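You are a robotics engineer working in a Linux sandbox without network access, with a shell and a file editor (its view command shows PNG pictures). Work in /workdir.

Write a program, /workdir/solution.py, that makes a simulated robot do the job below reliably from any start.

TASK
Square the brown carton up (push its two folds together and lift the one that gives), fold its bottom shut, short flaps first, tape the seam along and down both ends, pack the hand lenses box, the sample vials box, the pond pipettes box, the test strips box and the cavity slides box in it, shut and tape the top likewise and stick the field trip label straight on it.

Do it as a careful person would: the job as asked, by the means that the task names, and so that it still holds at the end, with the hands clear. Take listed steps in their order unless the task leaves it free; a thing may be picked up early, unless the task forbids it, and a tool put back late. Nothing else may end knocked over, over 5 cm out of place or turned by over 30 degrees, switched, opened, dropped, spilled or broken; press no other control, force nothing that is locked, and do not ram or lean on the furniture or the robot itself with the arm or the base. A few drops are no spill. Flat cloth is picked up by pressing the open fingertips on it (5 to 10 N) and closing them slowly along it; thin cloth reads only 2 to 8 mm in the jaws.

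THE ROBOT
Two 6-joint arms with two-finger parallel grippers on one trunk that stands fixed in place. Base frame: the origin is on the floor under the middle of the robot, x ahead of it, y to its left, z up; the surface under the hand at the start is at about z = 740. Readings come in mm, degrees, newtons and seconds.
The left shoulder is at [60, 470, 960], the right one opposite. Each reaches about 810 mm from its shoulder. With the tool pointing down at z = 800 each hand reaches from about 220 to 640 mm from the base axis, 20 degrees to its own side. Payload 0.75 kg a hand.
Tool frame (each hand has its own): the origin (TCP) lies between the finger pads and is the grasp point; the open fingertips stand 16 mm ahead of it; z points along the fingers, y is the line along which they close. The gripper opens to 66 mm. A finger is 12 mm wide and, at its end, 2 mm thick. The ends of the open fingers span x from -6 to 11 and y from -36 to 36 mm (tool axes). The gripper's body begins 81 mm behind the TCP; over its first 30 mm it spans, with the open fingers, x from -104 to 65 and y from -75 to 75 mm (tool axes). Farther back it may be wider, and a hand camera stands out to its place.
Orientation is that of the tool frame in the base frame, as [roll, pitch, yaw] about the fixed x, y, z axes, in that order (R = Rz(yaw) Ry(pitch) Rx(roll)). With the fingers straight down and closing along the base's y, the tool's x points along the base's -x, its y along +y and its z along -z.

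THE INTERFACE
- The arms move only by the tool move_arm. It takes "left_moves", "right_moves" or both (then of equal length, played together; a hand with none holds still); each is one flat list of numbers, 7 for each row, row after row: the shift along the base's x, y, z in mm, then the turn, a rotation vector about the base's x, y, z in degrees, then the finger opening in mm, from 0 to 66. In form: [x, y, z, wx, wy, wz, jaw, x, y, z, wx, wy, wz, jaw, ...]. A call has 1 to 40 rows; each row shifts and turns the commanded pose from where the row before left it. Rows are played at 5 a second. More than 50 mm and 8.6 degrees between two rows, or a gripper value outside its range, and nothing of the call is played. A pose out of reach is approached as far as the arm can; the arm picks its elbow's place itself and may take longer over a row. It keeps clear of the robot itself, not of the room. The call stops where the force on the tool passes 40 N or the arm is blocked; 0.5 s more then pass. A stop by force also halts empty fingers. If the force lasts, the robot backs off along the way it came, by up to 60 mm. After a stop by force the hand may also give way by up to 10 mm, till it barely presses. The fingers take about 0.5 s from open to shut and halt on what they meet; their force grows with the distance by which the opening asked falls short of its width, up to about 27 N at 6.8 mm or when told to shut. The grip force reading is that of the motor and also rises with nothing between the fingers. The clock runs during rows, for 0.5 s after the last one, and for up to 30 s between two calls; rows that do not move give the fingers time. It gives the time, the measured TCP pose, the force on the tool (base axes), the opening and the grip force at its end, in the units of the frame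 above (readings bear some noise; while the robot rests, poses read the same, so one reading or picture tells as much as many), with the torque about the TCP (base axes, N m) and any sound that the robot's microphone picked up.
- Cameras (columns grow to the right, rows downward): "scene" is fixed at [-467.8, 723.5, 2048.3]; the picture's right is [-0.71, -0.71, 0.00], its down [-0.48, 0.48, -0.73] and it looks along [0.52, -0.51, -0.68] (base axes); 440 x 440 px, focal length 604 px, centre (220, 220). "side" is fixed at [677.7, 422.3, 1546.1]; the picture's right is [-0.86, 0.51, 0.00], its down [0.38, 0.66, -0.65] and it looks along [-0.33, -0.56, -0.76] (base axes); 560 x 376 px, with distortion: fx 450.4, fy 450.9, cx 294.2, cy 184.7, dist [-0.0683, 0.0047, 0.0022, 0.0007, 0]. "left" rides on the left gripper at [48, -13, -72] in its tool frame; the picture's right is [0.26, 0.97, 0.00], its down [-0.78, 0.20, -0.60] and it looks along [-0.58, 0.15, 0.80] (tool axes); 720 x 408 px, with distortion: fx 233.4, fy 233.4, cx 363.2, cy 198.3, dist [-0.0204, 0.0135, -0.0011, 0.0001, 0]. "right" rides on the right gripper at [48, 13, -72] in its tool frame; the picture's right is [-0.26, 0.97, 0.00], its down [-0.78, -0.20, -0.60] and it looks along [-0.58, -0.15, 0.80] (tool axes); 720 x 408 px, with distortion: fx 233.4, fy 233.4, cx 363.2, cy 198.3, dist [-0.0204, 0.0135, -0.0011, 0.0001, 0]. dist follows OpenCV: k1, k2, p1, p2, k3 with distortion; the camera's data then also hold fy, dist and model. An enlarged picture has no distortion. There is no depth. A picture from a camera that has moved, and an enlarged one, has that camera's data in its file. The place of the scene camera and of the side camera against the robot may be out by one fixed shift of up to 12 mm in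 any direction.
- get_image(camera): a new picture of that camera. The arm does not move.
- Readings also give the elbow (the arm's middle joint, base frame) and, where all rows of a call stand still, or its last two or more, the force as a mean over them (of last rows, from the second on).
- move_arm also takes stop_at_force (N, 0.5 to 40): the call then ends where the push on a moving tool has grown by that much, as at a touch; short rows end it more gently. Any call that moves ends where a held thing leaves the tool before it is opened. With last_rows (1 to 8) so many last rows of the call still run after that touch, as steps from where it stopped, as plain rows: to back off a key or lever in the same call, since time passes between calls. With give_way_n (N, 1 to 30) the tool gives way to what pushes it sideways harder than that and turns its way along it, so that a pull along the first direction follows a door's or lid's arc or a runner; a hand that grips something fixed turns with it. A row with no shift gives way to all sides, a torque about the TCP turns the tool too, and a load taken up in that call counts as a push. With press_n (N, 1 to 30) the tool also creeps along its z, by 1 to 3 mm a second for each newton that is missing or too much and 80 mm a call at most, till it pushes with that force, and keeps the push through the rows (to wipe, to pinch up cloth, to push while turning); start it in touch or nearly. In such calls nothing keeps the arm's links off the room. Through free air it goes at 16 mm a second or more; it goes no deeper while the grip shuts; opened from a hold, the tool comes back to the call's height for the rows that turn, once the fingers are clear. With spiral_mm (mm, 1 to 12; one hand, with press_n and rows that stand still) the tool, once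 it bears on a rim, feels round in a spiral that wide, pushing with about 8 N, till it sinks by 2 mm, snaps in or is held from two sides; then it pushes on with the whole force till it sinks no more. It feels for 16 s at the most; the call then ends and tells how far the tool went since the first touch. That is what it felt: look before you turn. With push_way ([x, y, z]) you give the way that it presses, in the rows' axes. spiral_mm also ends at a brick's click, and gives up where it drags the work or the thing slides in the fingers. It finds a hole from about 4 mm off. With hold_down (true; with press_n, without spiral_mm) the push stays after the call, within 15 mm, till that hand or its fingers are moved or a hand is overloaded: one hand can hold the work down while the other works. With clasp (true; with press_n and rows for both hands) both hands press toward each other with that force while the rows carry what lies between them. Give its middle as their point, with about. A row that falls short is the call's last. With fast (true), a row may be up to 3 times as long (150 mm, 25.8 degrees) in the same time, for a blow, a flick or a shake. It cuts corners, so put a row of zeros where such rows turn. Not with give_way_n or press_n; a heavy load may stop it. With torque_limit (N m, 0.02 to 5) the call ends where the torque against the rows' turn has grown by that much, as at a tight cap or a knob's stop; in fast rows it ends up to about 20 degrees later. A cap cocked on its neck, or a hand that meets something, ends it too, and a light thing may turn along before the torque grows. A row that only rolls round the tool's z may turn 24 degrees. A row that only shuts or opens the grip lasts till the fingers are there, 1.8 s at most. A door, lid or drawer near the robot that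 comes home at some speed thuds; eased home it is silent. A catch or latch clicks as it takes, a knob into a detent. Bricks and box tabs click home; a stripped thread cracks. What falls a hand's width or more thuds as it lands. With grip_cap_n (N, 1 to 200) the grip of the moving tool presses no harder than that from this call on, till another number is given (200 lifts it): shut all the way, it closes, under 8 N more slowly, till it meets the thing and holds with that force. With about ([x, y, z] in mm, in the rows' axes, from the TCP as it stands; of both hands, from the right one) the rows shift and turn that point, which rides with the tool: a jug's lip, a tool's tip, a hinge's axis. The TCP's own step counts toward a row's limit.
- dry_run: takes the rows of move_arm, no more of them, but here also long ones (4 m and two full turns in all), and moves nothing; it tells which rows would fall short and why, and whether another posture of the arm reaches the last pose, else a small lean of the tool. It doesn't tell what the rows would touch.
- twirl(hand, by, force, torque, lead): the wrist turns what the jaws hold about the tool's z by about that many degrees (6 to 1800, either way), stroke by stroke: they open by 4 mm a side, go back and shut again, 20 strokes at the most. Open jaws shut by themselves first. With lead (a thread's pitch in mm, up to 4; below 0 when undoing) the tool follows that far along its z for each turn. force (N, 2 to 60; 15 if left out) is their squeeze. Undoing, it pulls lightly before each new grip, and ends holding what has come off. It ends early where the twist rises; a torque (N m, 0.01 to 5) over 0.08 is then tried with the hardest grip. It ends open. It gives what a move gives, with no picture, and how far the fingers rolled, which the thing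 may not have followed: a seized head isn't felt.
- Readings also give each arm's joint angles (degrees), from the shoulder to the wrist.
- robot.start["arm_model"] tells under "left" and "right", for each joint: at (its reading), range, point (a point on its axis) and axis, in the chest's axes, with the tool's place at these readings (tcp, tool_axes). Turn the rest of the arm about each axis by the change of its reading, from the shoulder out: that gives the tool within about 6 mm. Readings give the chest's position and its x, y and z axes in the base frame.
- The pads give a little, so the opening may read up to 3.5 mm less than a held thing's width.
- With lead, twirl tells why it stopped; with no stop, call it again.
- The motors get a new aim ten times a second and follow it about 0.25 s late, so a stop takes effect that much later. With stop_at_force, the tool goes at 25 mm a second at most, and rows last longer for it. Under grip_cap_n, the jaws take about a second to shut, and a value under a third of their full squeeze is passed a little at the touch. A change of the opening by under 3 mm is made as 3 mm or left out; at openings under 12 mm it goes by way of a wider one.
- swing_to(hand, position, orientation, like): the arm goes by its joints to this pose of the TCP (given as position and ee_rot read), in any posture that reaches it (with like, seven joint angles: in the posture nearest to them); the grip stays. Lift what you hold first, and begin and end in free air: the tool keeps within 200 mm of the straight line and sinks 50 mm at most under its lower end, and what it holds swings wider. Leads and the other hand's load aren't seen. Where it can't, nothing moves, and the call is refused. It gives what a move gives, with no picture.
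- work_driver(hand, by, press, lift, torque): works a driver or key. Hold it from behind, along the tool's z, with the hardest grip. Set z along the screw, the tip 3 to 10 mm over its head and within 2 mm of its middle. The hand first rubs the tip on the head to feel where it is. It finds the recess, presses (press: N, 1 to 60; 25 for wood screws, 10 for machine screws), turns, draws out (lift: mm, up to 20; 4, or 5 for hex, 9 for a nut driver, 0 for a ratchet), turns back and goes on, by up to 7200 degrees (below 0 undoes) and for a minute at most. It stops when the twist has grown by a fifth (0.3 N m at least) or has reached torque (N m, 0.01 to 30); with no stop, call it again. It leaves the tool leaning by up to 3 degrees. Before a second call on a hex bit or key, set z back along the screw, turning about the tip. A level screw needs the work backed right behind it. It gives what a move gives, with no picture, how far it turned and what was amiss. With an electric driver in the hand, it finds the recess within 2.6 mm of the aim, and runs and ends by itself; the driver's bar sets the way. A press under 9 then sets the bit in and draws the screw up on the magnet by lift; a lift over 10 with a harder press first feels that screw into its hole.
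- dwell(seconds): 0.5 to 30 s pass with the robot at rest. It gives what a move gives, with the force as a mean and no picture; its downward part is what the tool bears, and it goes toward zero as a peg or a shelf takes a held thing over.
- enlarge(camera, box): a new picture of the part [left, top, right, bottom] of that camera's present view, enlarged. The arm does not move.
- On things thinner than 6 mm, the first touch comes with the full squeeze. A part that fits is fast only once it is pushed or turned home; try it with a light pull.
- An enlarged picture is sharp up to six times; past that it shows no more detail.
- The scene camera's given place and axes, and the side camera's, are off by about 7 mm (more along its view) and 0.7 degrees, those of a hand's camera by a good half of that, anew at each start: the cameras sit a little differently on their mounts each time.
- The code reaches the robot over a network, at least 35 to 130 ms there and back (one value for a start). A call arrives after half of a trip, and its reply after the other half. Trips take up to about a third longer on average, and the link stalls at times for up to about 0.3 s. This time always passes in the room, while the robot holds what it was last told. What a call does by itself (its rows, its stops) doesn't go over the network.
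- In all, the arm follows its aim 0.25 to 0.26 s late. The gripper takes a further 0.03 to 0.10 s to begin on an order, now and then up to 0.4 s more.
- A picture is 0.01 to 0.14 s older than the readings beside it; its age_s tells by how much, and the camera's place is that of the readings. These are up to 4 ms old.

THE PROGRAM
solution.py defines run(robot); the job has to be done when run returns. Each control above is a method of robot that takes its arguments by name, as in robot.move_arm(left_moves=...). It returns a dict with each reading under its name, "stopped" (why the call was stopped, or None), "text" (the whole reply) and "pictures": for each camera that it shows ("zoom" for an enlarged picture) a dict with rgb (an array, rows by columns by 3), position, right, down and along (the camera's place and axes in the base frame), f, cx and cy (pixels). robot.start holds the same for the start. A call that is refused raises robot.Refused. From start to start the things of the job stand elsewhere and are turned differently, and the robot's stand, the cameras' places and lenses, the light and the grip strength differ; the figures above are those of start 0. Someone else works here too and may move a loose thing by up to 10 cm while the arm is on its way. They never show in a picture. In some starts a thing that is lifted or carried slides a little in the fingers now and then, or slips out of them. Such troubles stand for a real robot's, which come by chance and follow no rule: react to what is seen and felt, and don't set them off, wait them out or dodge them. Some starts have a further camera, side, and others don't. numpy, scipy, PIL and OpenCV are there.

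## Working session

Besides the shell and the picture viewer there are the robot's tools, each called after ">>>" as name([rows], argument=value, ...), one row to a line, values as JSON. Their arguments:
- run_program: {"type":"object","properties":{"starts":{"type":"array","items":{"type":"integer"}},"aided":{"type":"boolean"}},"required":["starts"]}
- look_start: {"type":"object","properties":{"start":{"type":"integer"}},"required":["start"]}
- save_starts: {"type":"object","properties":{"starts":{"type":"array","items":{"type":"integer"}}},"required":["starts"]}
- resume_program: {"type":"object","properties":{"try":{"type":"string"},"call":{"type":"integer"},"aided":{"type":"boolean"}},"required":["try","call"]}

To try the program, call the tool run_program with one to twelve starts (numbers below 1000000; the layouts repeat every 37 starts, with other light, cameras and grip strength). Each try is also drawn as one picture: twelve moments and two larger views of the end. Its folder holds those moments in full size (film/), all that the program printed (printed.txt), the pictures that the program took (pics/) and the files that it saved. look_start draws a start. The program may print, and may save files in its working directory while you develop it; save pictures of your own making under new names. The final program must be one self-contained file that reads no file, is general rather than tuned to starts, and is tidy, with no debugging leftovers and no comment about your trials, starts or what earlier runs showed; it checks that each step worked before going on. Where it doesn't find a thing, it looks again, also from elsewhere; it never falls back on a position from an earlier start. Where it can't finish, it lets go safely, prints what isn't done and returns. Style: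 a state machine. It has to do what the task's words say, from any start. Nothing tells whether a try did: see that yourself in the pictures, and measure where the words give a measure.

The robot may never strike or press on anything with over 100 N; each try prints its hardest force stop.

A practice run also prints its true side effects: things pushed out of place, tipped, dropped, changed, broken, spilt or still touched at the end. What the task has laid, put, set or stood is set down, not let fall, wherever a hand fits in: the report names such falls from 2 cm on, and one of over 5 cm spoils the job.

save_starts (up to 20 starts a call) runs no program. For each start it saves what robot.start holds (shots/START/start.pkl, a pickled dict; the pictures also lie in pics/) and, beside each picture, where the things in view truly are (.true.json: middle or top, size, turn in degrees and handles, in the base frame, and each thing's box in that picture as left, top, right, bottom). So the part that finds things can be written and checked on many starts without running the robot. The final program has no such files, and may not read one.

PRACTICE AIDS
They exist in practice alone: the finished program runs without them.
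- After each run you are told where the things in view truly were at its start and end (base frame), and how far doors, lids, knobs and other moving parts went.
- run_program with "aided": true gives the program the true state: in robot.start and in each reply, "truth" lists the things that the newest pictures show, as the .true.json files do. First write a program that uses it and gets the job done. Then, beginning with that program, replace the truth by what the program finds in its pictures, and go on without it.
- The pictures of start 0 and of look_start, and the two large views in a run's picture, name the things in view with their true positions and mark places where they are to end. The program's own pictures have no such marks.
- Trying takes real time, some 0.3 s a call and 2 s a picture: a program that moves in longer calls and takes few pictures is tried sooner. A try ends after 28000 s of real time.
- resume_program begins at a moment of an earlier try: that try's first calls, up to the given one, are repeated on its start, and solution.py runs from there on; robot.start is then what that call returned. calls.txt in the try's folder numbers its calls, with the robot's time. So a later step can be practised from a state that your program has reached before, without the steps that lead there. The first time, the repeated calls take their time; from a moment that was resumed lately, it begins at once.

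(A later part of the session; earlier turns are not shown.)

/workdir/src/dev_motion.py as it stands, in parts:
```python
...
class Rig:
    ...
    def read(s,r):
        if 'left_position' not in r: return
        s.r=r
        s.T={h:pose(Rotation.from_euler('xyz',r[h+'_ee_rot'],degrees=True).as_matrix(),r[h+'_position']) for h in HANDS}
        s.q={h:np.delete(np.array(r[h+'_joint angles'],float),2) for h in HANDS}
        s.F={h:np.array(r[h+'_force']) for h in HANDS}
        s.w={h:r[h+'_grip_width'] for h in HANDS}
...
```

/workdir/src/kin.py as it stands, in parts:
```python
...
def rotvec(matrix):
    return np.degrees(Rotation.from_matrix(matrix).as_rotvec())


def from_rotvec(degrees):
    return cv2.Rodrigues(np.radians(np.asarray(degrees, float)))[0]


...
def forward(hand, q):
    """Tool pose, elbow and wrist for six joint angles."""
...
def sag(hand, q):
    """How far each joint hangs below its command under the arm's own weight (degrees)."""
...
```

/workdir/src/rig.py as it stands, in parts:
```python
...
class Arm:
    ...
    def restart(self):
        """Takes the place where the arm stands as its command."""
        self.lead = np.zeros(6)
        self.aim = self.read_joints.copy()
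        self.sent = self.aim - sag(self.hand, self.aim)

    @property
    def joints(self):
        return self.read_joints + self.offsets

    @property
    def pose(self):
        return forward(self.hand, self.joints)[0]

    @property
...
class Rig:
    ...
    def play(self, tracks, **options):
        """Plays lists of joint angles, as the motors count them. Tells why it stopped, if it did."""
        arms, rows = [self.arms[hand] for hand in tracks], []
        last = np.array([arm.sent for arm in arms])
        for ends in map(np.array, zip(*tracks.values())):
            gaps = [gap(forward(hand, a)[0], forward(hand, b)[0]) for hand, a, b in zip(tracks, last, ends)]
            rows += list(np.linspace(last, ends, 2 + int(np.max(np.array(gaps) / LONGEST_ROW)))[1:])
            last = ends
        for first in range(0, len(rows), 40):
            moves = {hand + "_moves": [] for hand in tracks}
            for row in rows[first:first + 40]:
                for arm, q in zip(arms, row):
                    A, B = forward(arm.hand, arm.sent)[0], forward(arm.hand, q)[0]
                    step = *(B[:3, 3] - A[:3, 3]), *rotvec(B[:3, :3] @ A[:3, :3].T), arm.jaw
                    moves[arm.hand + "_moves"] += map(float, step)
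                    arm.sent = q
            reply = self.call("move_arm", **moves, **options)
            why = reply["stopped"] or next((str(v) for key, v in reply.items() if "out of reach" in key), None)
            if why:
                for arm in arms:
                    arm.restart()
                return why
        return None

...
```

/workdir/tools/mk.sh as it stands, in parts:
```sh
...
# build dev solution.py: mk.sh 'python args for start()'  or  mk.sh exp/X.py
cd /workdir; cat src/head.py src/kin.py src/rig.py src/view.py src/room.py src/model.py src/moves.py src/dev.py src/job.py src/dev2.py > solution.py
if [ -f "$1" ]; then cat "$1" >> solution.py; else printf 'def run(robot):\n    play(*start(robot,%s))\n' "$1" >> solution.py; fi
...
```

```bash
cd /workdir
python3 - <<'E'
s=open('src/rig.py').read()
s=s.replace('''                    A, B = forward(arm.hand, arm.sent)[0], forward(arm.hand, q)[0]
                    step = *(B[:3, 3] - A[:3, 3]), *rotvec(B[:3, :3] @ A[:3, :3].T), arm.jaw
                    moves[arm.hand + "_moves"] += map(float, step)
                    arm.sent = q
''','''                    moves[arm.hand + "_moves"] += arm.row_to(q)
''')
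s=s.replace('''        self.sent = self.aim - sag(self.hand, self.aim)
''','''        self.sent = self.aim - sag(self.hand, self.aim)
        self.told = self.read.copy()

    def row_to(self, q):
        """The row that takes the command to these joint angles, rounded as the robot rounds it."""
        T = forward(self.hand, q)[0]
        shift, turn = (T - self.told)[:3, 3].round(1), rotvec(T[:3, :3] @ self.told[:3, :3].T).round(2)
        self.sent, self.told = q, pose(from_rotvec(turn) @ self.told[:3, :3], self.told[:3, 3] + shift)
        return [*shift.tolist(), *turn.tolist(), self.jaw]
''')
open('src/rig.py','w').write(s)
E
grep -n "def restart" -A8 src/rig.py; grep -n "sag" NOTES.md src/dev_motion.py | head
```

```text
36:    def restart(self):
37-        """Takes the place where the arm stands as its command."""
38-        self.lead = np.zeros(6)
39-        self.aim = self.read_joints.copy()
40-        self.sent = self.aim - sag(self.hand, self.aim)
41-        self.told = self.read.copy()
42-
43-    def row_to(self, q):
44-        """The row that takes the command to these joint angles, rounded as the robot rounds it."""
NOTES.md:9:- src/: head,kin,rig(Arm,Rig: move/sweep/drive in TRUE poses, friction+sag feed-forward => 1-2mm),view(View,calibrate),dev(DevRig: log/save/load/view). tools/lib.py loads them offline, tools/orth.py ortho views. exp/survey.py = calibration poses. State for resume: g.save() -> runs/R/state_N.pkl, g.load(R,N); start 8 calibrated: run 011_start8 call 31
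```

```bash
cd /workdir && ls && wc -l src/*.py && cat src/rig.py
```

```text
exp
pics
runs
shots
solution.py
src
start0
tmp
tools
   57 src/dev.py
   81 src/dev2.py
  107 src/dev_motion.py
    3 src/head.py
  393 src/job.py
  188 src/kin.py
   73 src/model.py
  141 src/moves.py
  177 src/rig.py
   89 src/room.py
  131 src/view.py
 1440 total


HANDS = ("left", "right")
OPEN, SHUT = 66.0, 0.0
TIP = 16.0
TABLE = 740.0
LONGEST_ROW = 47.0, 8.2
FRICTION = vec(0.14, 0.75, 0.35, 0.22, 0.2, 0.17)


class Trouble(Exception):
    """A step has not worked."""


class Arm:
    """One arm: what its motors read, and where it truly is once its offsets are known."""

    def __init__(self, hand, reply):
        self.hand = hand
        self.offsets = np.zeros(6)
        self.mount = np.eye(4)
        self.jaw = OPEN
        self.update(reply)
        self.restart()

    def update(self, reply):
        turn = Rotation.from_euler("xyz", reply[self.hand + "_ee_rot"], degrees=True).as_matrix()
        self.read = pose(turn, reply[self.hand + "_position"])
        rough = np.delete(np.array(reply[self.hand + "_joint angles"], float), 2)
        fine = nearest_posture(self.hand, self.read, rough)
        self.read_joints = fine if fine is not None and np.abs(fine - rough).max() < 0.3 else rough
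        self.force = np.array(reply[self.hand + "_force"], float)
        self.width = reply[self.hand + "_grip_width"]
        self.squeeze = reply[self.hand + "_gripper_force"]

    def restart(self):
        """Takes the place where the arm stands as its command."""
        self.lead = np.zeros(6)
        self.aim = self.read_joints.copy()
        self.sent = self.aim - sag(self.hand, self.aim)
        self.told = self.read.copy()

    def row_to(self, q):
        """The row that takes the command to these joint angles, rounded as the robot rounds it."""
        T = forward(self.hand, q)[0]
        shift, turn = (T - self.told)[:3, 3].round(1), rotvec(T[:3, :3] @ self.told[:3, :3].T).round(2)
        self.sent, self.told = q, pose(from_rotvec(turn) @ self.told[:3, :3], self.told[:3, 3] + shift)
        return [*shift.tolist(), *turn.tolist(), self.jaw]

    @property
    def joints(self):
        return self.read_joints + self.offsets

    @property
    def pose(self):
        return forward(self.hand, self.joints)[0]

    @property
    def goal_joints(self):
        return self.aim + self.offsets

    @property
    def goal(self):
        return forward(self.hand, self.goal_joints)[0]


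class Rig:
    """The robot, moved in true poses."""

    def __init__(self, robot):
        self.robot = robot
        self.arms = {hand: Arm(hand, robot.start) for hand in HANDS}
        self.left, self.right = self.arms["left"], self.arms["right"]
        self.sizes = {camera: np.shape(picture["rgb"])[1::-1] for camera, picture in robot.start["pictures"].items()}

    def call(self, name, **arguments):
        reply = getattr(self.robot, name)(**arguments)
        if "left_position" in reply:
            for arm in self.arms.values():
                arm.update(reply)
        return reply

    def play(self, tracks, **options):
        """Plays lists of joint angles, as the motors count them. Tells why it stopped, if it did."""
        arms, rows = [self.arms[hand] for hand in tracks], []
        last = np.array([arm.sent for arm in arms])
        for ends in map(np.array, zip(*tracks.values())):
            gaps = [gap(forward(hand, a)[0], forward(hand, b)[0]) for hand, a, b in zip(tracks, last, ends)]
            rows += list(np.linspace(last, ends, 2 + int(np.max(np.array(gaps) / LONGEST_ROW)))[1:])
            last = ends
        for first in range(0, len(rows), 40):
            moves = {hand + "_moves": [] for hand in tracks}
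            for row in rows[first:first + 40]:
                for arm, q in zip(arms, row):
                    moves[arm.hand + "_moves"] += arm.row_to(q)
            reply = self.call("move_arm", **moves, **options)
            why = reply["stopped"] or next((str(v) for key, v in reply.items() if "out of reach" in key), None)
            if why:
                for arm in arms:
                    arm.restart()
                return why
        return None

    def drive(self, tracks, hold=0, **options):
        """Plays lists of true joint angles, each joint commanded ahead by what its friction costs."""
        sent = {}
        for hand, track in tracks.items():
            arm, rows = self.arms[hand], []
            last = arm.goal_joints
            for q in track + [track[-1]] * hold:
                arm.lead = np.clip(arm.lead + 2 * (q - last), -FRICTION, FRICTION)
                arm.aim, last = q - arm.offsets, q
                rows.append(arm.aim - sag(hand, q) + arm.lead)
            sent[hand] = rows
        return self.play(sent, **options)

    def move(self, left=None, right=None, step=30.0, turn=6.0, jaw=None, hold=0, **options):
        """Straight moves through a pose or a list of poses for each hand, in steps of so many mm and degrees a row."""
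        paths = {hand: [p] if isinstance(p, np.ndarray) else list(p)
                 for hand, p in zip(HANDS, (left, right)) if p is not None}
        for hand, opening in (jaw or {}).items():
            self.arms[hand].jaw = float(opening)
            paths.setdefault(hand, [self.arms[hand].goal])
        tracks = {hand: [self.arms[hand].goal_joints] for hand in paths}
        at = {hand: self.arms[hand].goal for hand in paths}
        for leg in range(max(len(path) for path in paths.values())):
            to = {hand: path[min(leg, len(path) - 1)] for hand, path in paths.items()}
            gaps = np.array([gap(at[hand], to[hand]) for hand in paths]) / (step, turn)
            count = max(1, int(np.ceil(gaps.max() - 1e-6)))
            for hand, track in tracks.items():
                for k in range(1, count + 1):
                    q = nearest_posture(hand, blend(at[hand], to[hand], k / count), track[-1])
                    if q is None or np.any(q < JOINT_LOW - 3) or np.any(q > JOINT_HIGH + 3):
                        raise Trouble(f"the {hand} arm cannot reach {to[hand][:3, 3].round()}")
                    track.append(q)
            at = to
        return self.drive({hand: track[1:] for hand, track in tracks.items()}, hold, **options)

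    def sweep(self, hand, way, jaw=None):
        """Moves one arm by its joints through a list of true postures."""
        arm, track = self.arms[hand], []
        if jaw is not None:
            arm.jaw = float(jaw)
        for a, b in zip([arm.goal_joints] + way, way):
            poses = [forward(hand, q)[0] for q in np.linspace(a, b, 13)]
            gaps = np.array([gap(A, B) for A, B in zip(poses, poses[1:])]) / (38.0, 6.5)
            count = int(np.ceil(max(12 * gaps.max(), np.abs(b - a).max() / 9.0, 1)))
            track += list(np.linspace(a, b, count + 1)[1:])
        return self.drive({hand: track})

    def settle(self, *hands, tries=2, within=1.0):
        """Works off what the hands still lack of their goals."""
        for _ in range(tries):
            tracks = {}
            for hand in hands:
                arm = self.arms[hand]
                if gap(arm.pose, arm.goal)[0] > within:
                    lack = np.clip(arm.goal_joints - arm.joints, -1.5, 1.5)
                    arm.lead = arm.lead + lack
                    tracks[hand] = [arm.sent + lack]
            if not tracks:
                return
            self.play(tracks)

    def grip(self, hand, opening, rows=3, **options):
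        arm = self.arms[hand]
        arm.jaw = float(opening)
        self.play({hand: [arm.sent] * rows}, **options)
        return arm.width

    def look(self, hand, box=None):
        if box is None:
            picture = self.call("get_image", camera=hand)["pictures"][hand]
        else:
            box = np.clip(box, 0, self.sizes[hand] * 2)
            picture = self.call("enlarge", camera=hand, box=[int(v) for v in box])["pictures"]["zoom"]
        return View(picture, self.arms.get(hand))
```

```bash
cd /workdir && cat src/head.py src/kin.py src/model.py
```

```text
import itertools

import cv2
import numpy as np
from scipy.spatial.transform import Rotation

X, Y, Z = np.eye(3)
SIDE = {"left": -1.0, "right": 1.0}
SHOULDER = {"left": np.array([60.0, 470.0, 960.0]), "right": np.array([60.0, -470.0, 960.0])}
UPPER_ARM, FOREARM, HAND = np.array([59.55, 0.0, 300.0]), 300.0, 199.8
JOINT_LOW = np.array([-175.0, -104.0, 2.0, -175.0, -105.0, -175.0])
JOINT_HIGH = np.array([175.0, 70.0, 178.0, 175.0, 126.0, 175.0])


def vec(*values):
    return np.array(values, float)


def unit(v):
    return np.asarray(v, float) / np.linalg.norm(v)


def rot(axis, degrees):
    return from_rotvec(unit(axis) * degrees)


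def rotvec(matrix):
    return np.degrees(Rotation.from_matrix(matrix).as_rotvec())


def from_rotvec(degrees):
    return cv2.Rodrigues(np.radians(np.asarray(degrees, float)))[0]


def pose(matrix=None, position=(0, 0, 0)):
    T = np.eye(4)
    if matrix is not None:
        T[:3, :3] = matrix
    T[:3, 3] = position
    return T


def apply(T, points):
    return np.asarray(points, float) @ T[:3, :3].T + T[:3, 3]


def inverse(T):
    return pose(T[:3, :3].T, -T[:3, :3].T @ T[:3, 3])


def frame(z, x=None, y=None):
    """Axes with the given z and with x (or y) as near as can be to the given one."""
    z = unit(z)
    if x is None:
        x = np.cross(y, z)
    x = unit(x - z * np.dot(x, z))
    return np.column_stack([x, np.cross(z, x), z])


def heading(yaw, dip=0.0):
    a, d = np.radians(yaw), np.radians(dip)
    return vec(np.cos(a) * np.cos(d), np.sin(a) * np.cos(d), -np.sin(d))


def wrap(degrees, period=360.0):
    return (degrees + period / 2) % period - period / 2


def forward(hand, q):
    """Tool pose, elbow and wrist for six joint angles."""
    s = SIDE[hand]
    R = rot(Z, s * q[0]) @ rot(Y, q[1])
    elbow = SHOULDER[hand] + R @ UPPER_ARM
    R = R @ rot(Y, q[2])
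    wrist = elbow + R[:, 2] * FOREARM
    R = R @ rot(Z, s * q[3]) @ rot(Y, q[4]) @ rot(Z, s * q[5])
    return pose(R, wrist + R[:, 2] * HAND), elbow, wrist


def postures(hand, T):
    """The joint angles, elbow up, that give this tool pose, whatever the joints' ranges."""
    s = SIDE[hand]
    w = T[:3, 3] - T[:3, 2] * HAND - SHOULDER[hand]
    upper, span = np.linalg.norm(UPPER_ARM), np.linalg.norm(w)
    c = (span ** 2 - upper ** 2 - FOREARM ** 2) / (2 * upper * FOREARM)
    if abs(c) >= 1:
        return []
    bend = np.arccos(c)
    offset = np.arctan2(UPPER_ARM[0], UPPER_ARM[2])
    lean = np.arctan2(np.hypot(w[0], w[1]), w[2]) - np.arctan2(FOREARM * np.sin(bend), upper + FOREARM * c)
    q0, q1, q2 = np.degrees([np.arctan2(w[1], w[0]), lean - offset, bend + offset])
    M = (rot(Z, q0) @ rot(Y, q1 + q2)).T @ T[:3, :3]
    found = []
    for k in (1, -1):
        q4 = np.degrees(np.arctan2(k * np.hypot(M[0, 2], M[1, 2]), M[2, 2]))
        q3 = np.degrees(np.arctan2(k * M[1, 2], k * M[0, 2]))
        q5 = np.degrees(np.arctan2(k * M[2, 1], -k * M[2, 0]))
        found.append(vec(s * q0, q1, q2, s * q3, q4, s * q5))
    return found


def joint_margin(q):
    return min(np.min(q - JOINT_LOW), np.min(JOINT_HIGH - q), q[2] - 26.0, q[4] - 6.0)


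def nearest_posture(hand, T, like):
    """The joint angles for T that go on from the angles `like`, or None if T is too far."""
    found = [like + wrap(q - like) for q in postures(hand, T)]
    return min(found, key=lambda q: np.abs(q - like).sum()) if found else None


def blend(A, B, t):
    turn = from_rotvec(rotvec(B[:3, :3] @ A[:3, :3].T) * t)
    return pose(turn @ A[:3, :3], A[:3, 3] * (1 - t) + B[:3, 3] * t)


def gap(A, B):
    """Distance (mm) and angle (degrees) between two poses."""
    return np.linalg.norm(B[:3, 3] - A[:3, 3]), np.linalg.norm(rotvec(B[:3, :3] @ A[:3, :3].T))


def shifted(T, by):
    return pose(T[:3, :3], T[:3, 3] + by)


def aimed(yaw, dip=90.0, roll=0.0):
    """Tool axes that head `yaw` and dip below level; with no roll the hand camera is underneath."""
    return frame(heading(yaw, dip), x=-heading(yaw, dip - 90)) @ rot(Z, roll)


def placed(axes, point, at):
    """The pose with these axes that has its own `point` at the place `at`."""
    return pose(axes, np.asarray(at, float) - axes @ np.asarray(point, float))


def yaw_of(T):
    return np.degrees(np.arctan2(T[1, 0], T[0, 0]))


def bearing(hand, point):
    """The heading from a shoulder to a point."""
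    x, y = point[:2] - SHOULDER[hand][:2]
    return np.degrees(np.arctan2(y, x))


def follow(hand, poses, q):
    """Joint angles through a list of poses, going on from q; None if one is too far."""
    track = []
    for T in poses:
        q = nearest_posture(hand, T, q)
        if q is None:
            return None
        track.append(q)
    return track


def best_posture(hand, poses):
    """The joint angles for the first of these poses, and the degrees that the joints keep to spare through all."""
    fine = poses[:1] + [blend(A, B, t) for A, B in zip(poses, poses[1:]) for t in (0.5, 1.0)]
    found = postures(hand, poses[0])
    track = follow(hand, fine, found[0]) if found else None
    return (found[0], min(map(joint_margin, track))) if track else (None, -np.inf)


def sag(hand, q):
    """How far each joint hangs below its command under the arm's own weight (degrees)."""
    T, elbow, wrist = forward(hand, q)
    s, top = SIDE[hand], SHOULDER[hand]
    across, forearm = rot(Z, s * q[0])[:, 1], unit(wrist - elbow)
    masses = [(0.8, top + 0.7 * (elbow - top)), (0.73, elbow + 187 * forearm), (0.67, wrist + 82 * T[:3, 2])]

    def torque(axis, point, first):
        return sum(axis @ np.cross(at - point, -0.00981 * mass * Z) for mass, at in masses[first:])

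    pitch = rot(forearm, s * q[3]) @ across
    return vec(0, 0.13 * torque(across, top, 0), 0.14 * torque(across, elbow, 1),
               0.7 * torque(s * forearm, wrist, 2), 0.2 * torque(pitch, wrist, 2), 0)


GIVE = vec(0.72, 0.21, 0.18, 0.7, 0.3, 1.0)


def loaded(hand, T, *pushes):
    """The pose to command so that the soft arm stands at T while it exerts these forces, each at its point."""
    found = postures(hand, T)
    if not found:
        return T
    q = found[0]
    nudged = [forward(hand, q + d)[0] @ inverse(T) for d in np.eye(6) * 0.01]
    torques = sum(np.array([np.dot(apply(N, point) - point, force) for N in nudged]) for force, point in pushes)
    return forward(hand, q + GIVE * np.degrees(torques) / 10)[0]


WALL, FLAP, CARD = 91.0, 70.0, 4.0
LONG, SHORT = 210.0, 140.0
BOXES = {"hand lenses": vec(86, 52, 32), "sample vials": vec(80, 54, 34), "pond pipettes": vec(104, 38, 28),
         "test strips": vec(78, 40, 26), "cavity slides": vec(82, 32, 22)}
PACKING = {"hand lenses": (-62, 6, 11), "sample vials": (3, 2, 0), "pond pipettes": (63, 6, -7),
           "test strips": (-58, 38, 0), "cavity slides": (3, 36, 0)}
GUN_PARTS = [((-153, -30, -14), (-15, -6, 14)), ((-16, -50, -29), (93, 63, 29)), ((90, -63, -29), (154, -10, 29))]
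GUN_SKIN = np.vstack([skin(*part) for part in GUN_PARTS])
GUN_GRIP, GUN_ROLLER, GUN_NOSE = vec(-78, -18, 0), vec(142, -51, 1), vec(154, 0, -29)
GUN_MASS_AT, GUN_WEIGHT, ROLLER_RADIUS = vec(15, -5, 0), 6.0, 12.0
FINGERTIP = vec(5, 0, 16.5)
PINCH = vec(5, 0, 12)
MAT = TABLE + 1.0
SIDES = ("front", "right", "back", "left")


class Carton:
    """The carton: u runs along its front wall, v toward its top flaps, w toward its back wall."""

    ROLL = {"lying": 0.0, "bottom up": -90.0, "upright": 90.0}

    def __init__(self, stance, x, y, yaw, opening=90.0, bottom=(0, 0, 0, 0), top=(0, 0, 0, 0)):
        self.stance, self.x, self.y, self.yaw, self.opening = stance, x, y, yaw, opening
        self.flaps = {"bottom": np.array(bottom, float), "top": np.array(top, float)}

    def but(self, **changes):
        return Carton(**{**dict(stance=self.stance, x=self.x, y=self.y, yaw=self.yaw, opening=self.opening),
                         **self.flaps, **changes})

    @property
    def pose(self):
        """The frame in the middle of the four walls."""
        height = {"lying": CARD + SHORT / 2 * np.sin(np.radians(self.opening)),
                  "bottom up": WALL / 2 + FLAP + 2, "upright": WALL / 2 + 2}[self.stance]
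        return pose(rot(Z, self.yaw) @ rot(X, self.ROLL[self.stance]), (self.x, self.y, MAT + height))

    @property
    def rim(self):
        """The level frame between the hinges of the upper long flaps: x along the seam, y away from the robot."""
        return pose(rot(Z, self.yaw), self.pose[:3, 3] + Z * WALL / 2)

    @property
    def foot(self):
        """The level frame under the middle of the front wall of the lying carton."""
        return pose(rot(Z, self.yaw), vec(self.x, self.y, MAT)) @ pose(None, -X * self.slant[0] / 2)

    @property
    def slant(self):
        return rot(Y, -self.opening) @ X * SHORT

    def panels(self):
        """Each wall and flap by name, as a frame and two corners of a box in it."""
        corner, C, panels = -(X * LONG + self.slant) / 2, self.pose, {}
        for k, (side, edge) in enumerate(zip(SIDES, (X * LONG, self.slant, -X * LONG, -self.slant))):
            along, half = unit(edge), np.linalg.norm(edge) / 2
            W = C @ pose(np.column_stack([along, Y, np.cross(along, Y)]), corner + edge / 2)
            reach = WALL / 2 - CARD * (k % 2)
            panels[side] = W, (-half, -reach, -CARD), (half, reach, 0)
            for end, sign in (("bottom", -1), ("top", 1)):
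                hinge = W @ pose(rot(X, sign * self.flaps[end][k]), (0, sign * reach, -CARD / 2))
                panels[side, end] = (hinge, (3 - half, min(0, sign * FLAP), -CARD / 2),
                                     (half - 3, max(0, sign * FLAP), CARD / 2))
            corner = corner + edge
        return panels

    def corners(self):
        return np.vstack([apply(T, list(itertools.product(*zip(low, high)))) for T, low, high in self.panels().values()])

    def hull(self):
        inside = apply(inverse(self.pose), self.corners())
        return block(self.pose, inside.min(0), inside.max(0))
```

```bash
cd /workdir && cat src/moves.py src/room.py
```

```text
SITE = dict(x=322.0, y=-162.0, yaw=-90.0)
WORK_ZONE = block(np.eye(4), (232, -300, TABLE), (385, 135, TABLE + 60))
RELAY = vec(292, 58, TABLE)
BOX_GRIP_N, FULL_GRIP_N = 12, 200


def pushing(hand, T, force, point=FINGERTIP):
    """The command with which the hand stands at T and exerts this force at a point of its tool frame."""
    return loaded(hand, T, (np.asarray(force, float), apply(T, point)))


def chisel(hand, F, u, z, force=(0, 0, 0)):
    """A fingertip set against a fold of the lying carton, whose foot frame is F."""
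    axes, tip = (aimed(0, 55, -90), FINGERTIP) if hand == "left" else (aimed(180, 55, 90), FINGERTIP - Y * OPEN / 2)
    return pushing(hand, F @ placed(axes, tip, (u, -25, z)), F[:3, :3] @ force, tip)


def raised_fold(F, angle, push=0.0, bend=0.0, off=0.0):
    """The right fingertip in the fold that gives, at this angle of the end wall, pushing toward the other fold."""
    out, onward = rot(Y, -angle) @ X, rot(Y, -angle) @ Z
    u, _, z = vec(LONG / 2, 0, CARD) + out * (SHORT + off)
    toward = -unit(X * LONG + out * SHORT) if not bend else -out
    return chisel("right", F, u, z, toward * push + onward * bend)


def clasp(hand, C, grip, dip=0.0, force=0.0, off=0.0):
    """Both fingertips on an end wall of the carton, whose middle frame is C; grip is their place and roll."""
    v, w, roll = grip
    inward = -SIDE[hand] * X
    axes = rot(Z, SIDE[hand] * dip) @ frame(inward, x=Y * roll)
    T = C @ placed(axes, FINGERTIP, vec(0, v, w) - inward * (LONG / 2 + CARD + off))
    return pushing(hand, T, C[:3, :3] @ inward * force)


def on_flap_top(B, angle, radius=50.0):
    """The right jaws round the free edge of the upper left short flap; B is the rim frame."""
    return B @ pose(rot(Y, angle), (-LONG / 2 - 2, 0, -CARD)) @ placed(frame(-Z, x=-Y), FINGERTIP, (0, 0, radius))


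def on_left_flap(B, angle, off=0.0, force=0.0):
    """The left fingertips on the outer face of the upper left short flap."""
    flap = rot(Y, angle)
    at = vec(-LONG / 2 - 2, 0, -CARD) + flap @ vec(-2 - off, 0, 46)
    axes = aimed(0, np.interp(angle, [-50, 0, 90], [15, 25, 42]))
    return pushing("left", B @ placed(axes, FINGERTIP, at), B[:3, :3] @ flap @ X * force)


def wedge(B, u, z, force=(0, 0, 0)):
    """The open right fingers, upright between the short flaps, with the right tip at this place."""
    tip = FINGERTIP - Y * OPEN / 2
    return pushing("right", B @ placed(rot(X, -10) @ frame(-Z, x=-Y), tip, (u, 19, z)), B[:3, :3] @ force, tip)


def on_right_flap(B, angle, off=0.0, force=0.0):
    """The right tip of the wedge on the upper right short flap: on its free edge while that leans outward."""
    flap = rot(Y, -angle)
    point = vec(2 + off, 0, FLAP if angle < 0 else FLAP - 18)
    u, _, z = vec(LONG / 2 + 2, 0, -CARD - 18 * (angle < 0)) + flap @ point
    return wedge(B, u, z, rot(Y, -max(angle, 0)) @ X * -force)


def on_near_flap(B, angle, off=0.0, force=0.0):
    """The edge of the left fingers on the outer face of the near long flap."""
    flap, edge = rot(X, -angle), FINGERTIP + 5 * X
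    at = vec(0, -SHORT / 2 - 2, 0) + flap @ vec(-50, -2 - off, 58)
    return pushing("left", B @ placed(frame(heading(0, 45), x=Y), edge, at), B[:3, :3] @ flap @ Y * force, edge)


def on_far_flap(B, angle, u=84.0, radius=52.0):
    """The right jaws round the side edge of the far long flap."""
    return B @ pose(rot(X, angle), (0, SHORT / 2 + 2, 0)) @ placed(aimed(180, 15, 180), FINGERTIP, (u, 0, radius))


def holding_down(B, w, z=0.0, force=(0, 0, 0)):
    """The shut left fingers, lying flat on the shut flaps: across the seam, or beside it."""
    u, yaw, dip = (-2, 70, 22.5) if w > 0 else (-25, 28, 20)
    T = B @ placed(aimed(yaw, dip, 90), FINGERTIP, (u, w, CARD / 2 + 25 - dip + z))
    return pushing("left", T, B[:3, :3] @ force, vec(5, 0, -25))


def gun_in_hand(swing, pitch=0.0):
    """The gun's pose in the tool frame: with a swing of -90 as it is picked up, with none along the fingers."""
    return pose(rot(Y, 90 + swing), PINCH) @ placed(frame(-Z, x=-X) @ rot(Z, pitch), GUN_GRIP + (0, 0, -12), (0, 0, 0))


def swing_of(hold):
    return np.degrees(np.arctan2(hold[0, 0], hold[2, 0]))


def gun_on_seam(B, u, z, rake):
    """The gun with its roller's middle at this place in the plane of the seam and its handle `rake` above level."""
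    return B @ placed(frame(Y, x=rot(Y, -rake) @ -X), GUN_ROLLER, (u, 0, z))


def carrying_gun(G, hold, force=(0, 0, 0)):
    """The command that has the gun at G while its roller exerts this force; the gun gives a little in the jaws."""
    roller, middle, pivot = apply(G, [GUN_ROLLER, GUN_MASS_AT, GUN_GRIP])
    torque = G[:3, 2] @ (np.cross(roller - pivot, -np.asarray(force)) + np.cross(middle - pivot, -GUN_WEIGHT * Z)) / 1000
    pitch = np.sign(torque) * np.interp(abs(torque), [0, 0.55, 0.85, 2.0], [0, 2.0, 5.8, 6.5])
    T = G @ pose(None, GUN_GRIP) @ pose(rot(Z, -pitch)) @ pose(None, -GUN_GRIP) @ inverse(hold)
    return loaded("right", T, (GUN_WEIGHT * Z, middle), (np.asarray(force, float), roller))


def lifting_gun(G, angle):
    """The upright right hand on the handle of the gun that lies at G, raised about its nose by this angle."""
    T = G @ inverse(gun_in_hand(-90))
    pinch = apply(inverse(G) @ T, PINCH)
    return placed(T[:3, :3], PINCH, apply(G @ pose(rot(Y, angle), GUN_NOSE), pinch - GUN_NOSE))


def in_flap(B, side, angle, force=0.0, lift=0.0):
    """A fingertip on the inner face of an upper flap that leans outward by this angle; the hand and its command."""
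    hand, out, hinge, axes = {"left": ("left", -X, (-LONG / 2, 0, -CARD), aimed(10, 65)),
                              "right": ("right", X, (LONG / 2, 0, -CARD), aimed(170, 65)),
                              "near": ("left", -Y, (-25, -SHORT / 2, 0), aimed(35, 58)),
                              "far": ("right", Y, (-25, SHORT / 2, 0), aimed(200, 70))}[side]
    flap = rot(np.cross(Z, out), angle)
    return pushing(hand, B @ placed(axes, FINGERTIP, hinge + flap @ Z * 48 + Z * lift), B[:3, :3] @ flap @ out * force)


def box_grips(size, upright=False):
    """Ways to take a box, the plainest first: the tool in the box's frame before and after the jaws have squared it."""
    def tool(twist, tip, lean, turn):
        axes = rot(Z, twist) @ rot(Y, lean) @ rot(X, tip) @ frame(-Z, x=X) @ rot(Z, turn)
        return placed(axes, FINGERTIP, (0, 0, size[2] / 2 - 14))

    ways = itertools.product((0, -12, 12, -24, 24), (0, -7, 7, -14, 14), (0, -15, 15, -30, 30, -42, 42), (0, 180))
    for twist, tip, lean, turn in sorted(ways, key=lambda w: abs(w[0]) / 6 + abs(w[1]) / 4 + abs(w[2]) / 15):
        if upright and (tip or lean) or size[1] / np.cos(np.radians(twist)) + abs(twist) / 5 > 59:
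            continue
        yield tool(twist, tip, lean, turn), tool(0, 0, lean, turn)


def packed(B, name):
    """Where a box is set down in the carton whose rim frame is B."""
    u, floor, lean = PACKING[name]
    _, width, height = BOXES[name]
    z = floor - WALL + height / 2 + width / 2 * abs(np.sin(np.radians(lean)))
    return B @ pose(rot(Y, lean) @ rot(Z, 90), (u, 0, z))


def block(T, low, high):
    """An obstacle: the box between two corners in the frame T."""
    low, high = np.asarray(low, float), np.asarray(high, float)
    return inverse(T @ pose(None, (low + high) / 2)), (high - low) / 2


def skin(low, high, spacing=30.0):
    """Points on the faces of a box."""
    axes = [np.linspace(a, b, int(np.ceil((b - a) / spacing)) + 1) for a, b in zip(low, high)]
    points = np.array(list(itertools.product(*axes)))
    return points[(np.isclose(points, low) | np.isclose(points, high)).any(1)]


def clearance(points, blocks):
    """The least distance from the points to the obstacles; below zero inside one."""
    least = np.inf
    for into, half in blocks:
        d = np.abs(apply(into, points)) - half
        least = min(least, (np.linalg.norm(np.maximum(d, 0), axis=-1) + np.minimum(d.max(-1), 0)).min())
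    return least


HAND_PARTS = [((-35, -70, -105), (35, 70, -72)), ((35, -30, -85), (65, 30, -58)),
              ((-110, -25, -135), (-55, 25, -92)), ((-35, -35, -230), (35, 35, -105))]
HAND_SKIN = np.vstack([skin(*part) for part in HAND_PARTS])
FIXTURES = [block(np.eye(4), (-500, -1200, 0), (1200, 1200, TABLE)),
            block(np.eye(4), (-300, -700, 0), (170, 700, 830))]


def hand_skin(jaw):
    """Points on a hand, in its tool frame."""
    depth = np.array([0.0, 12.0, 25.0, 45.0, 70.0])
    fingers = [(x, side * y, TIP - d) for d in depth for side in (-1, 1)
               for x in (-0.38 * d, 10 + 0.3 * d) for y in (jaw / 2, jaw / 2 + 1 + min(0.44 * d, 27))]
    return np.vstack([fingers, HAND_SKIN])


def forearm(hand, q):
    _, elbow, wrist = forward(hand, q)
    return pose(frame(wrist - elbow, x=np.cross(Z, wrist - SHOULDER[hand])), elbow)


FOREARM_PART = (-28, -28, -30), (28, 28, FOREARM)
FOREARM_SKIN = skin(*FOREARM_PART, spacing=60.0)


def arm_skin(hand, q, on_tool):
    return np.vstack([apply(forward(hand, q)[0], on_tool), apply(forearm(hand, q), FOREARM_SKIN)])


def arm_blocks(hand, q, jaw):
    T = forward(hand, q)[0]
    fingers = (-20, -jaw / 2 - 20, -72), (28, jaw / 2 + 20, TIP)
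    return [block(T, *part) for part in HAND_PARTS + [fingers]] + [block(forearm(hand, q), *FOREARM_PART)]


def find_way(hand, start, end, on_tool, blocks):
    """Postures to pass through from one to another so that the arm keeps clear of the obstacles."""
    def spare(q):
        return clearance(arm_skin(hand, q, on_tool), blocks)

    def raised(q, by):
        return np.clip(q - vec(0, by, 0, 0, 0, 0), JOINT_LOW + 20, JOINT_HIGH)

    def worst(way):
        least = np.inf
        for a, b in zip(way, way[1:]):
            count = 2 + int(np.abs((b - a) * (1, 1, 0.8, 0.5, 0.5, 0.25)).max() / 4)
            least = min(least, *map(spare, np.linspace(a, b, count)[1:]))
        return least

    needed = min(20.0, spare(start) - 2, spare(end) - 2)
    ways = [[start, end]]
    for by in (10, 22, 36):
        ways += [[start, raised((start + end) / 2, by), end], [start, raised(start, by), raised(end, by), end]]
    ways += [[start, raised(start, by), raised(PARKED[hand], by), raised(end, by), end] for by in (0, 15, 30)]
    scores = []
    for way in ways:
        scores.append(worst(way))
        if scores[-1] >= needed:
            return way[1:]
    if max(scores) < min(needed, 5.0):
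        raise Trouble(f"the {hand} hand has no free way")
    return ways[int(np.argmax(scores))][1:]


PARKED = {"left": vec(15, -30, 115, 0, 80, 0), "right": vec(-5, -30, 115, 0, 80, 0)}
```

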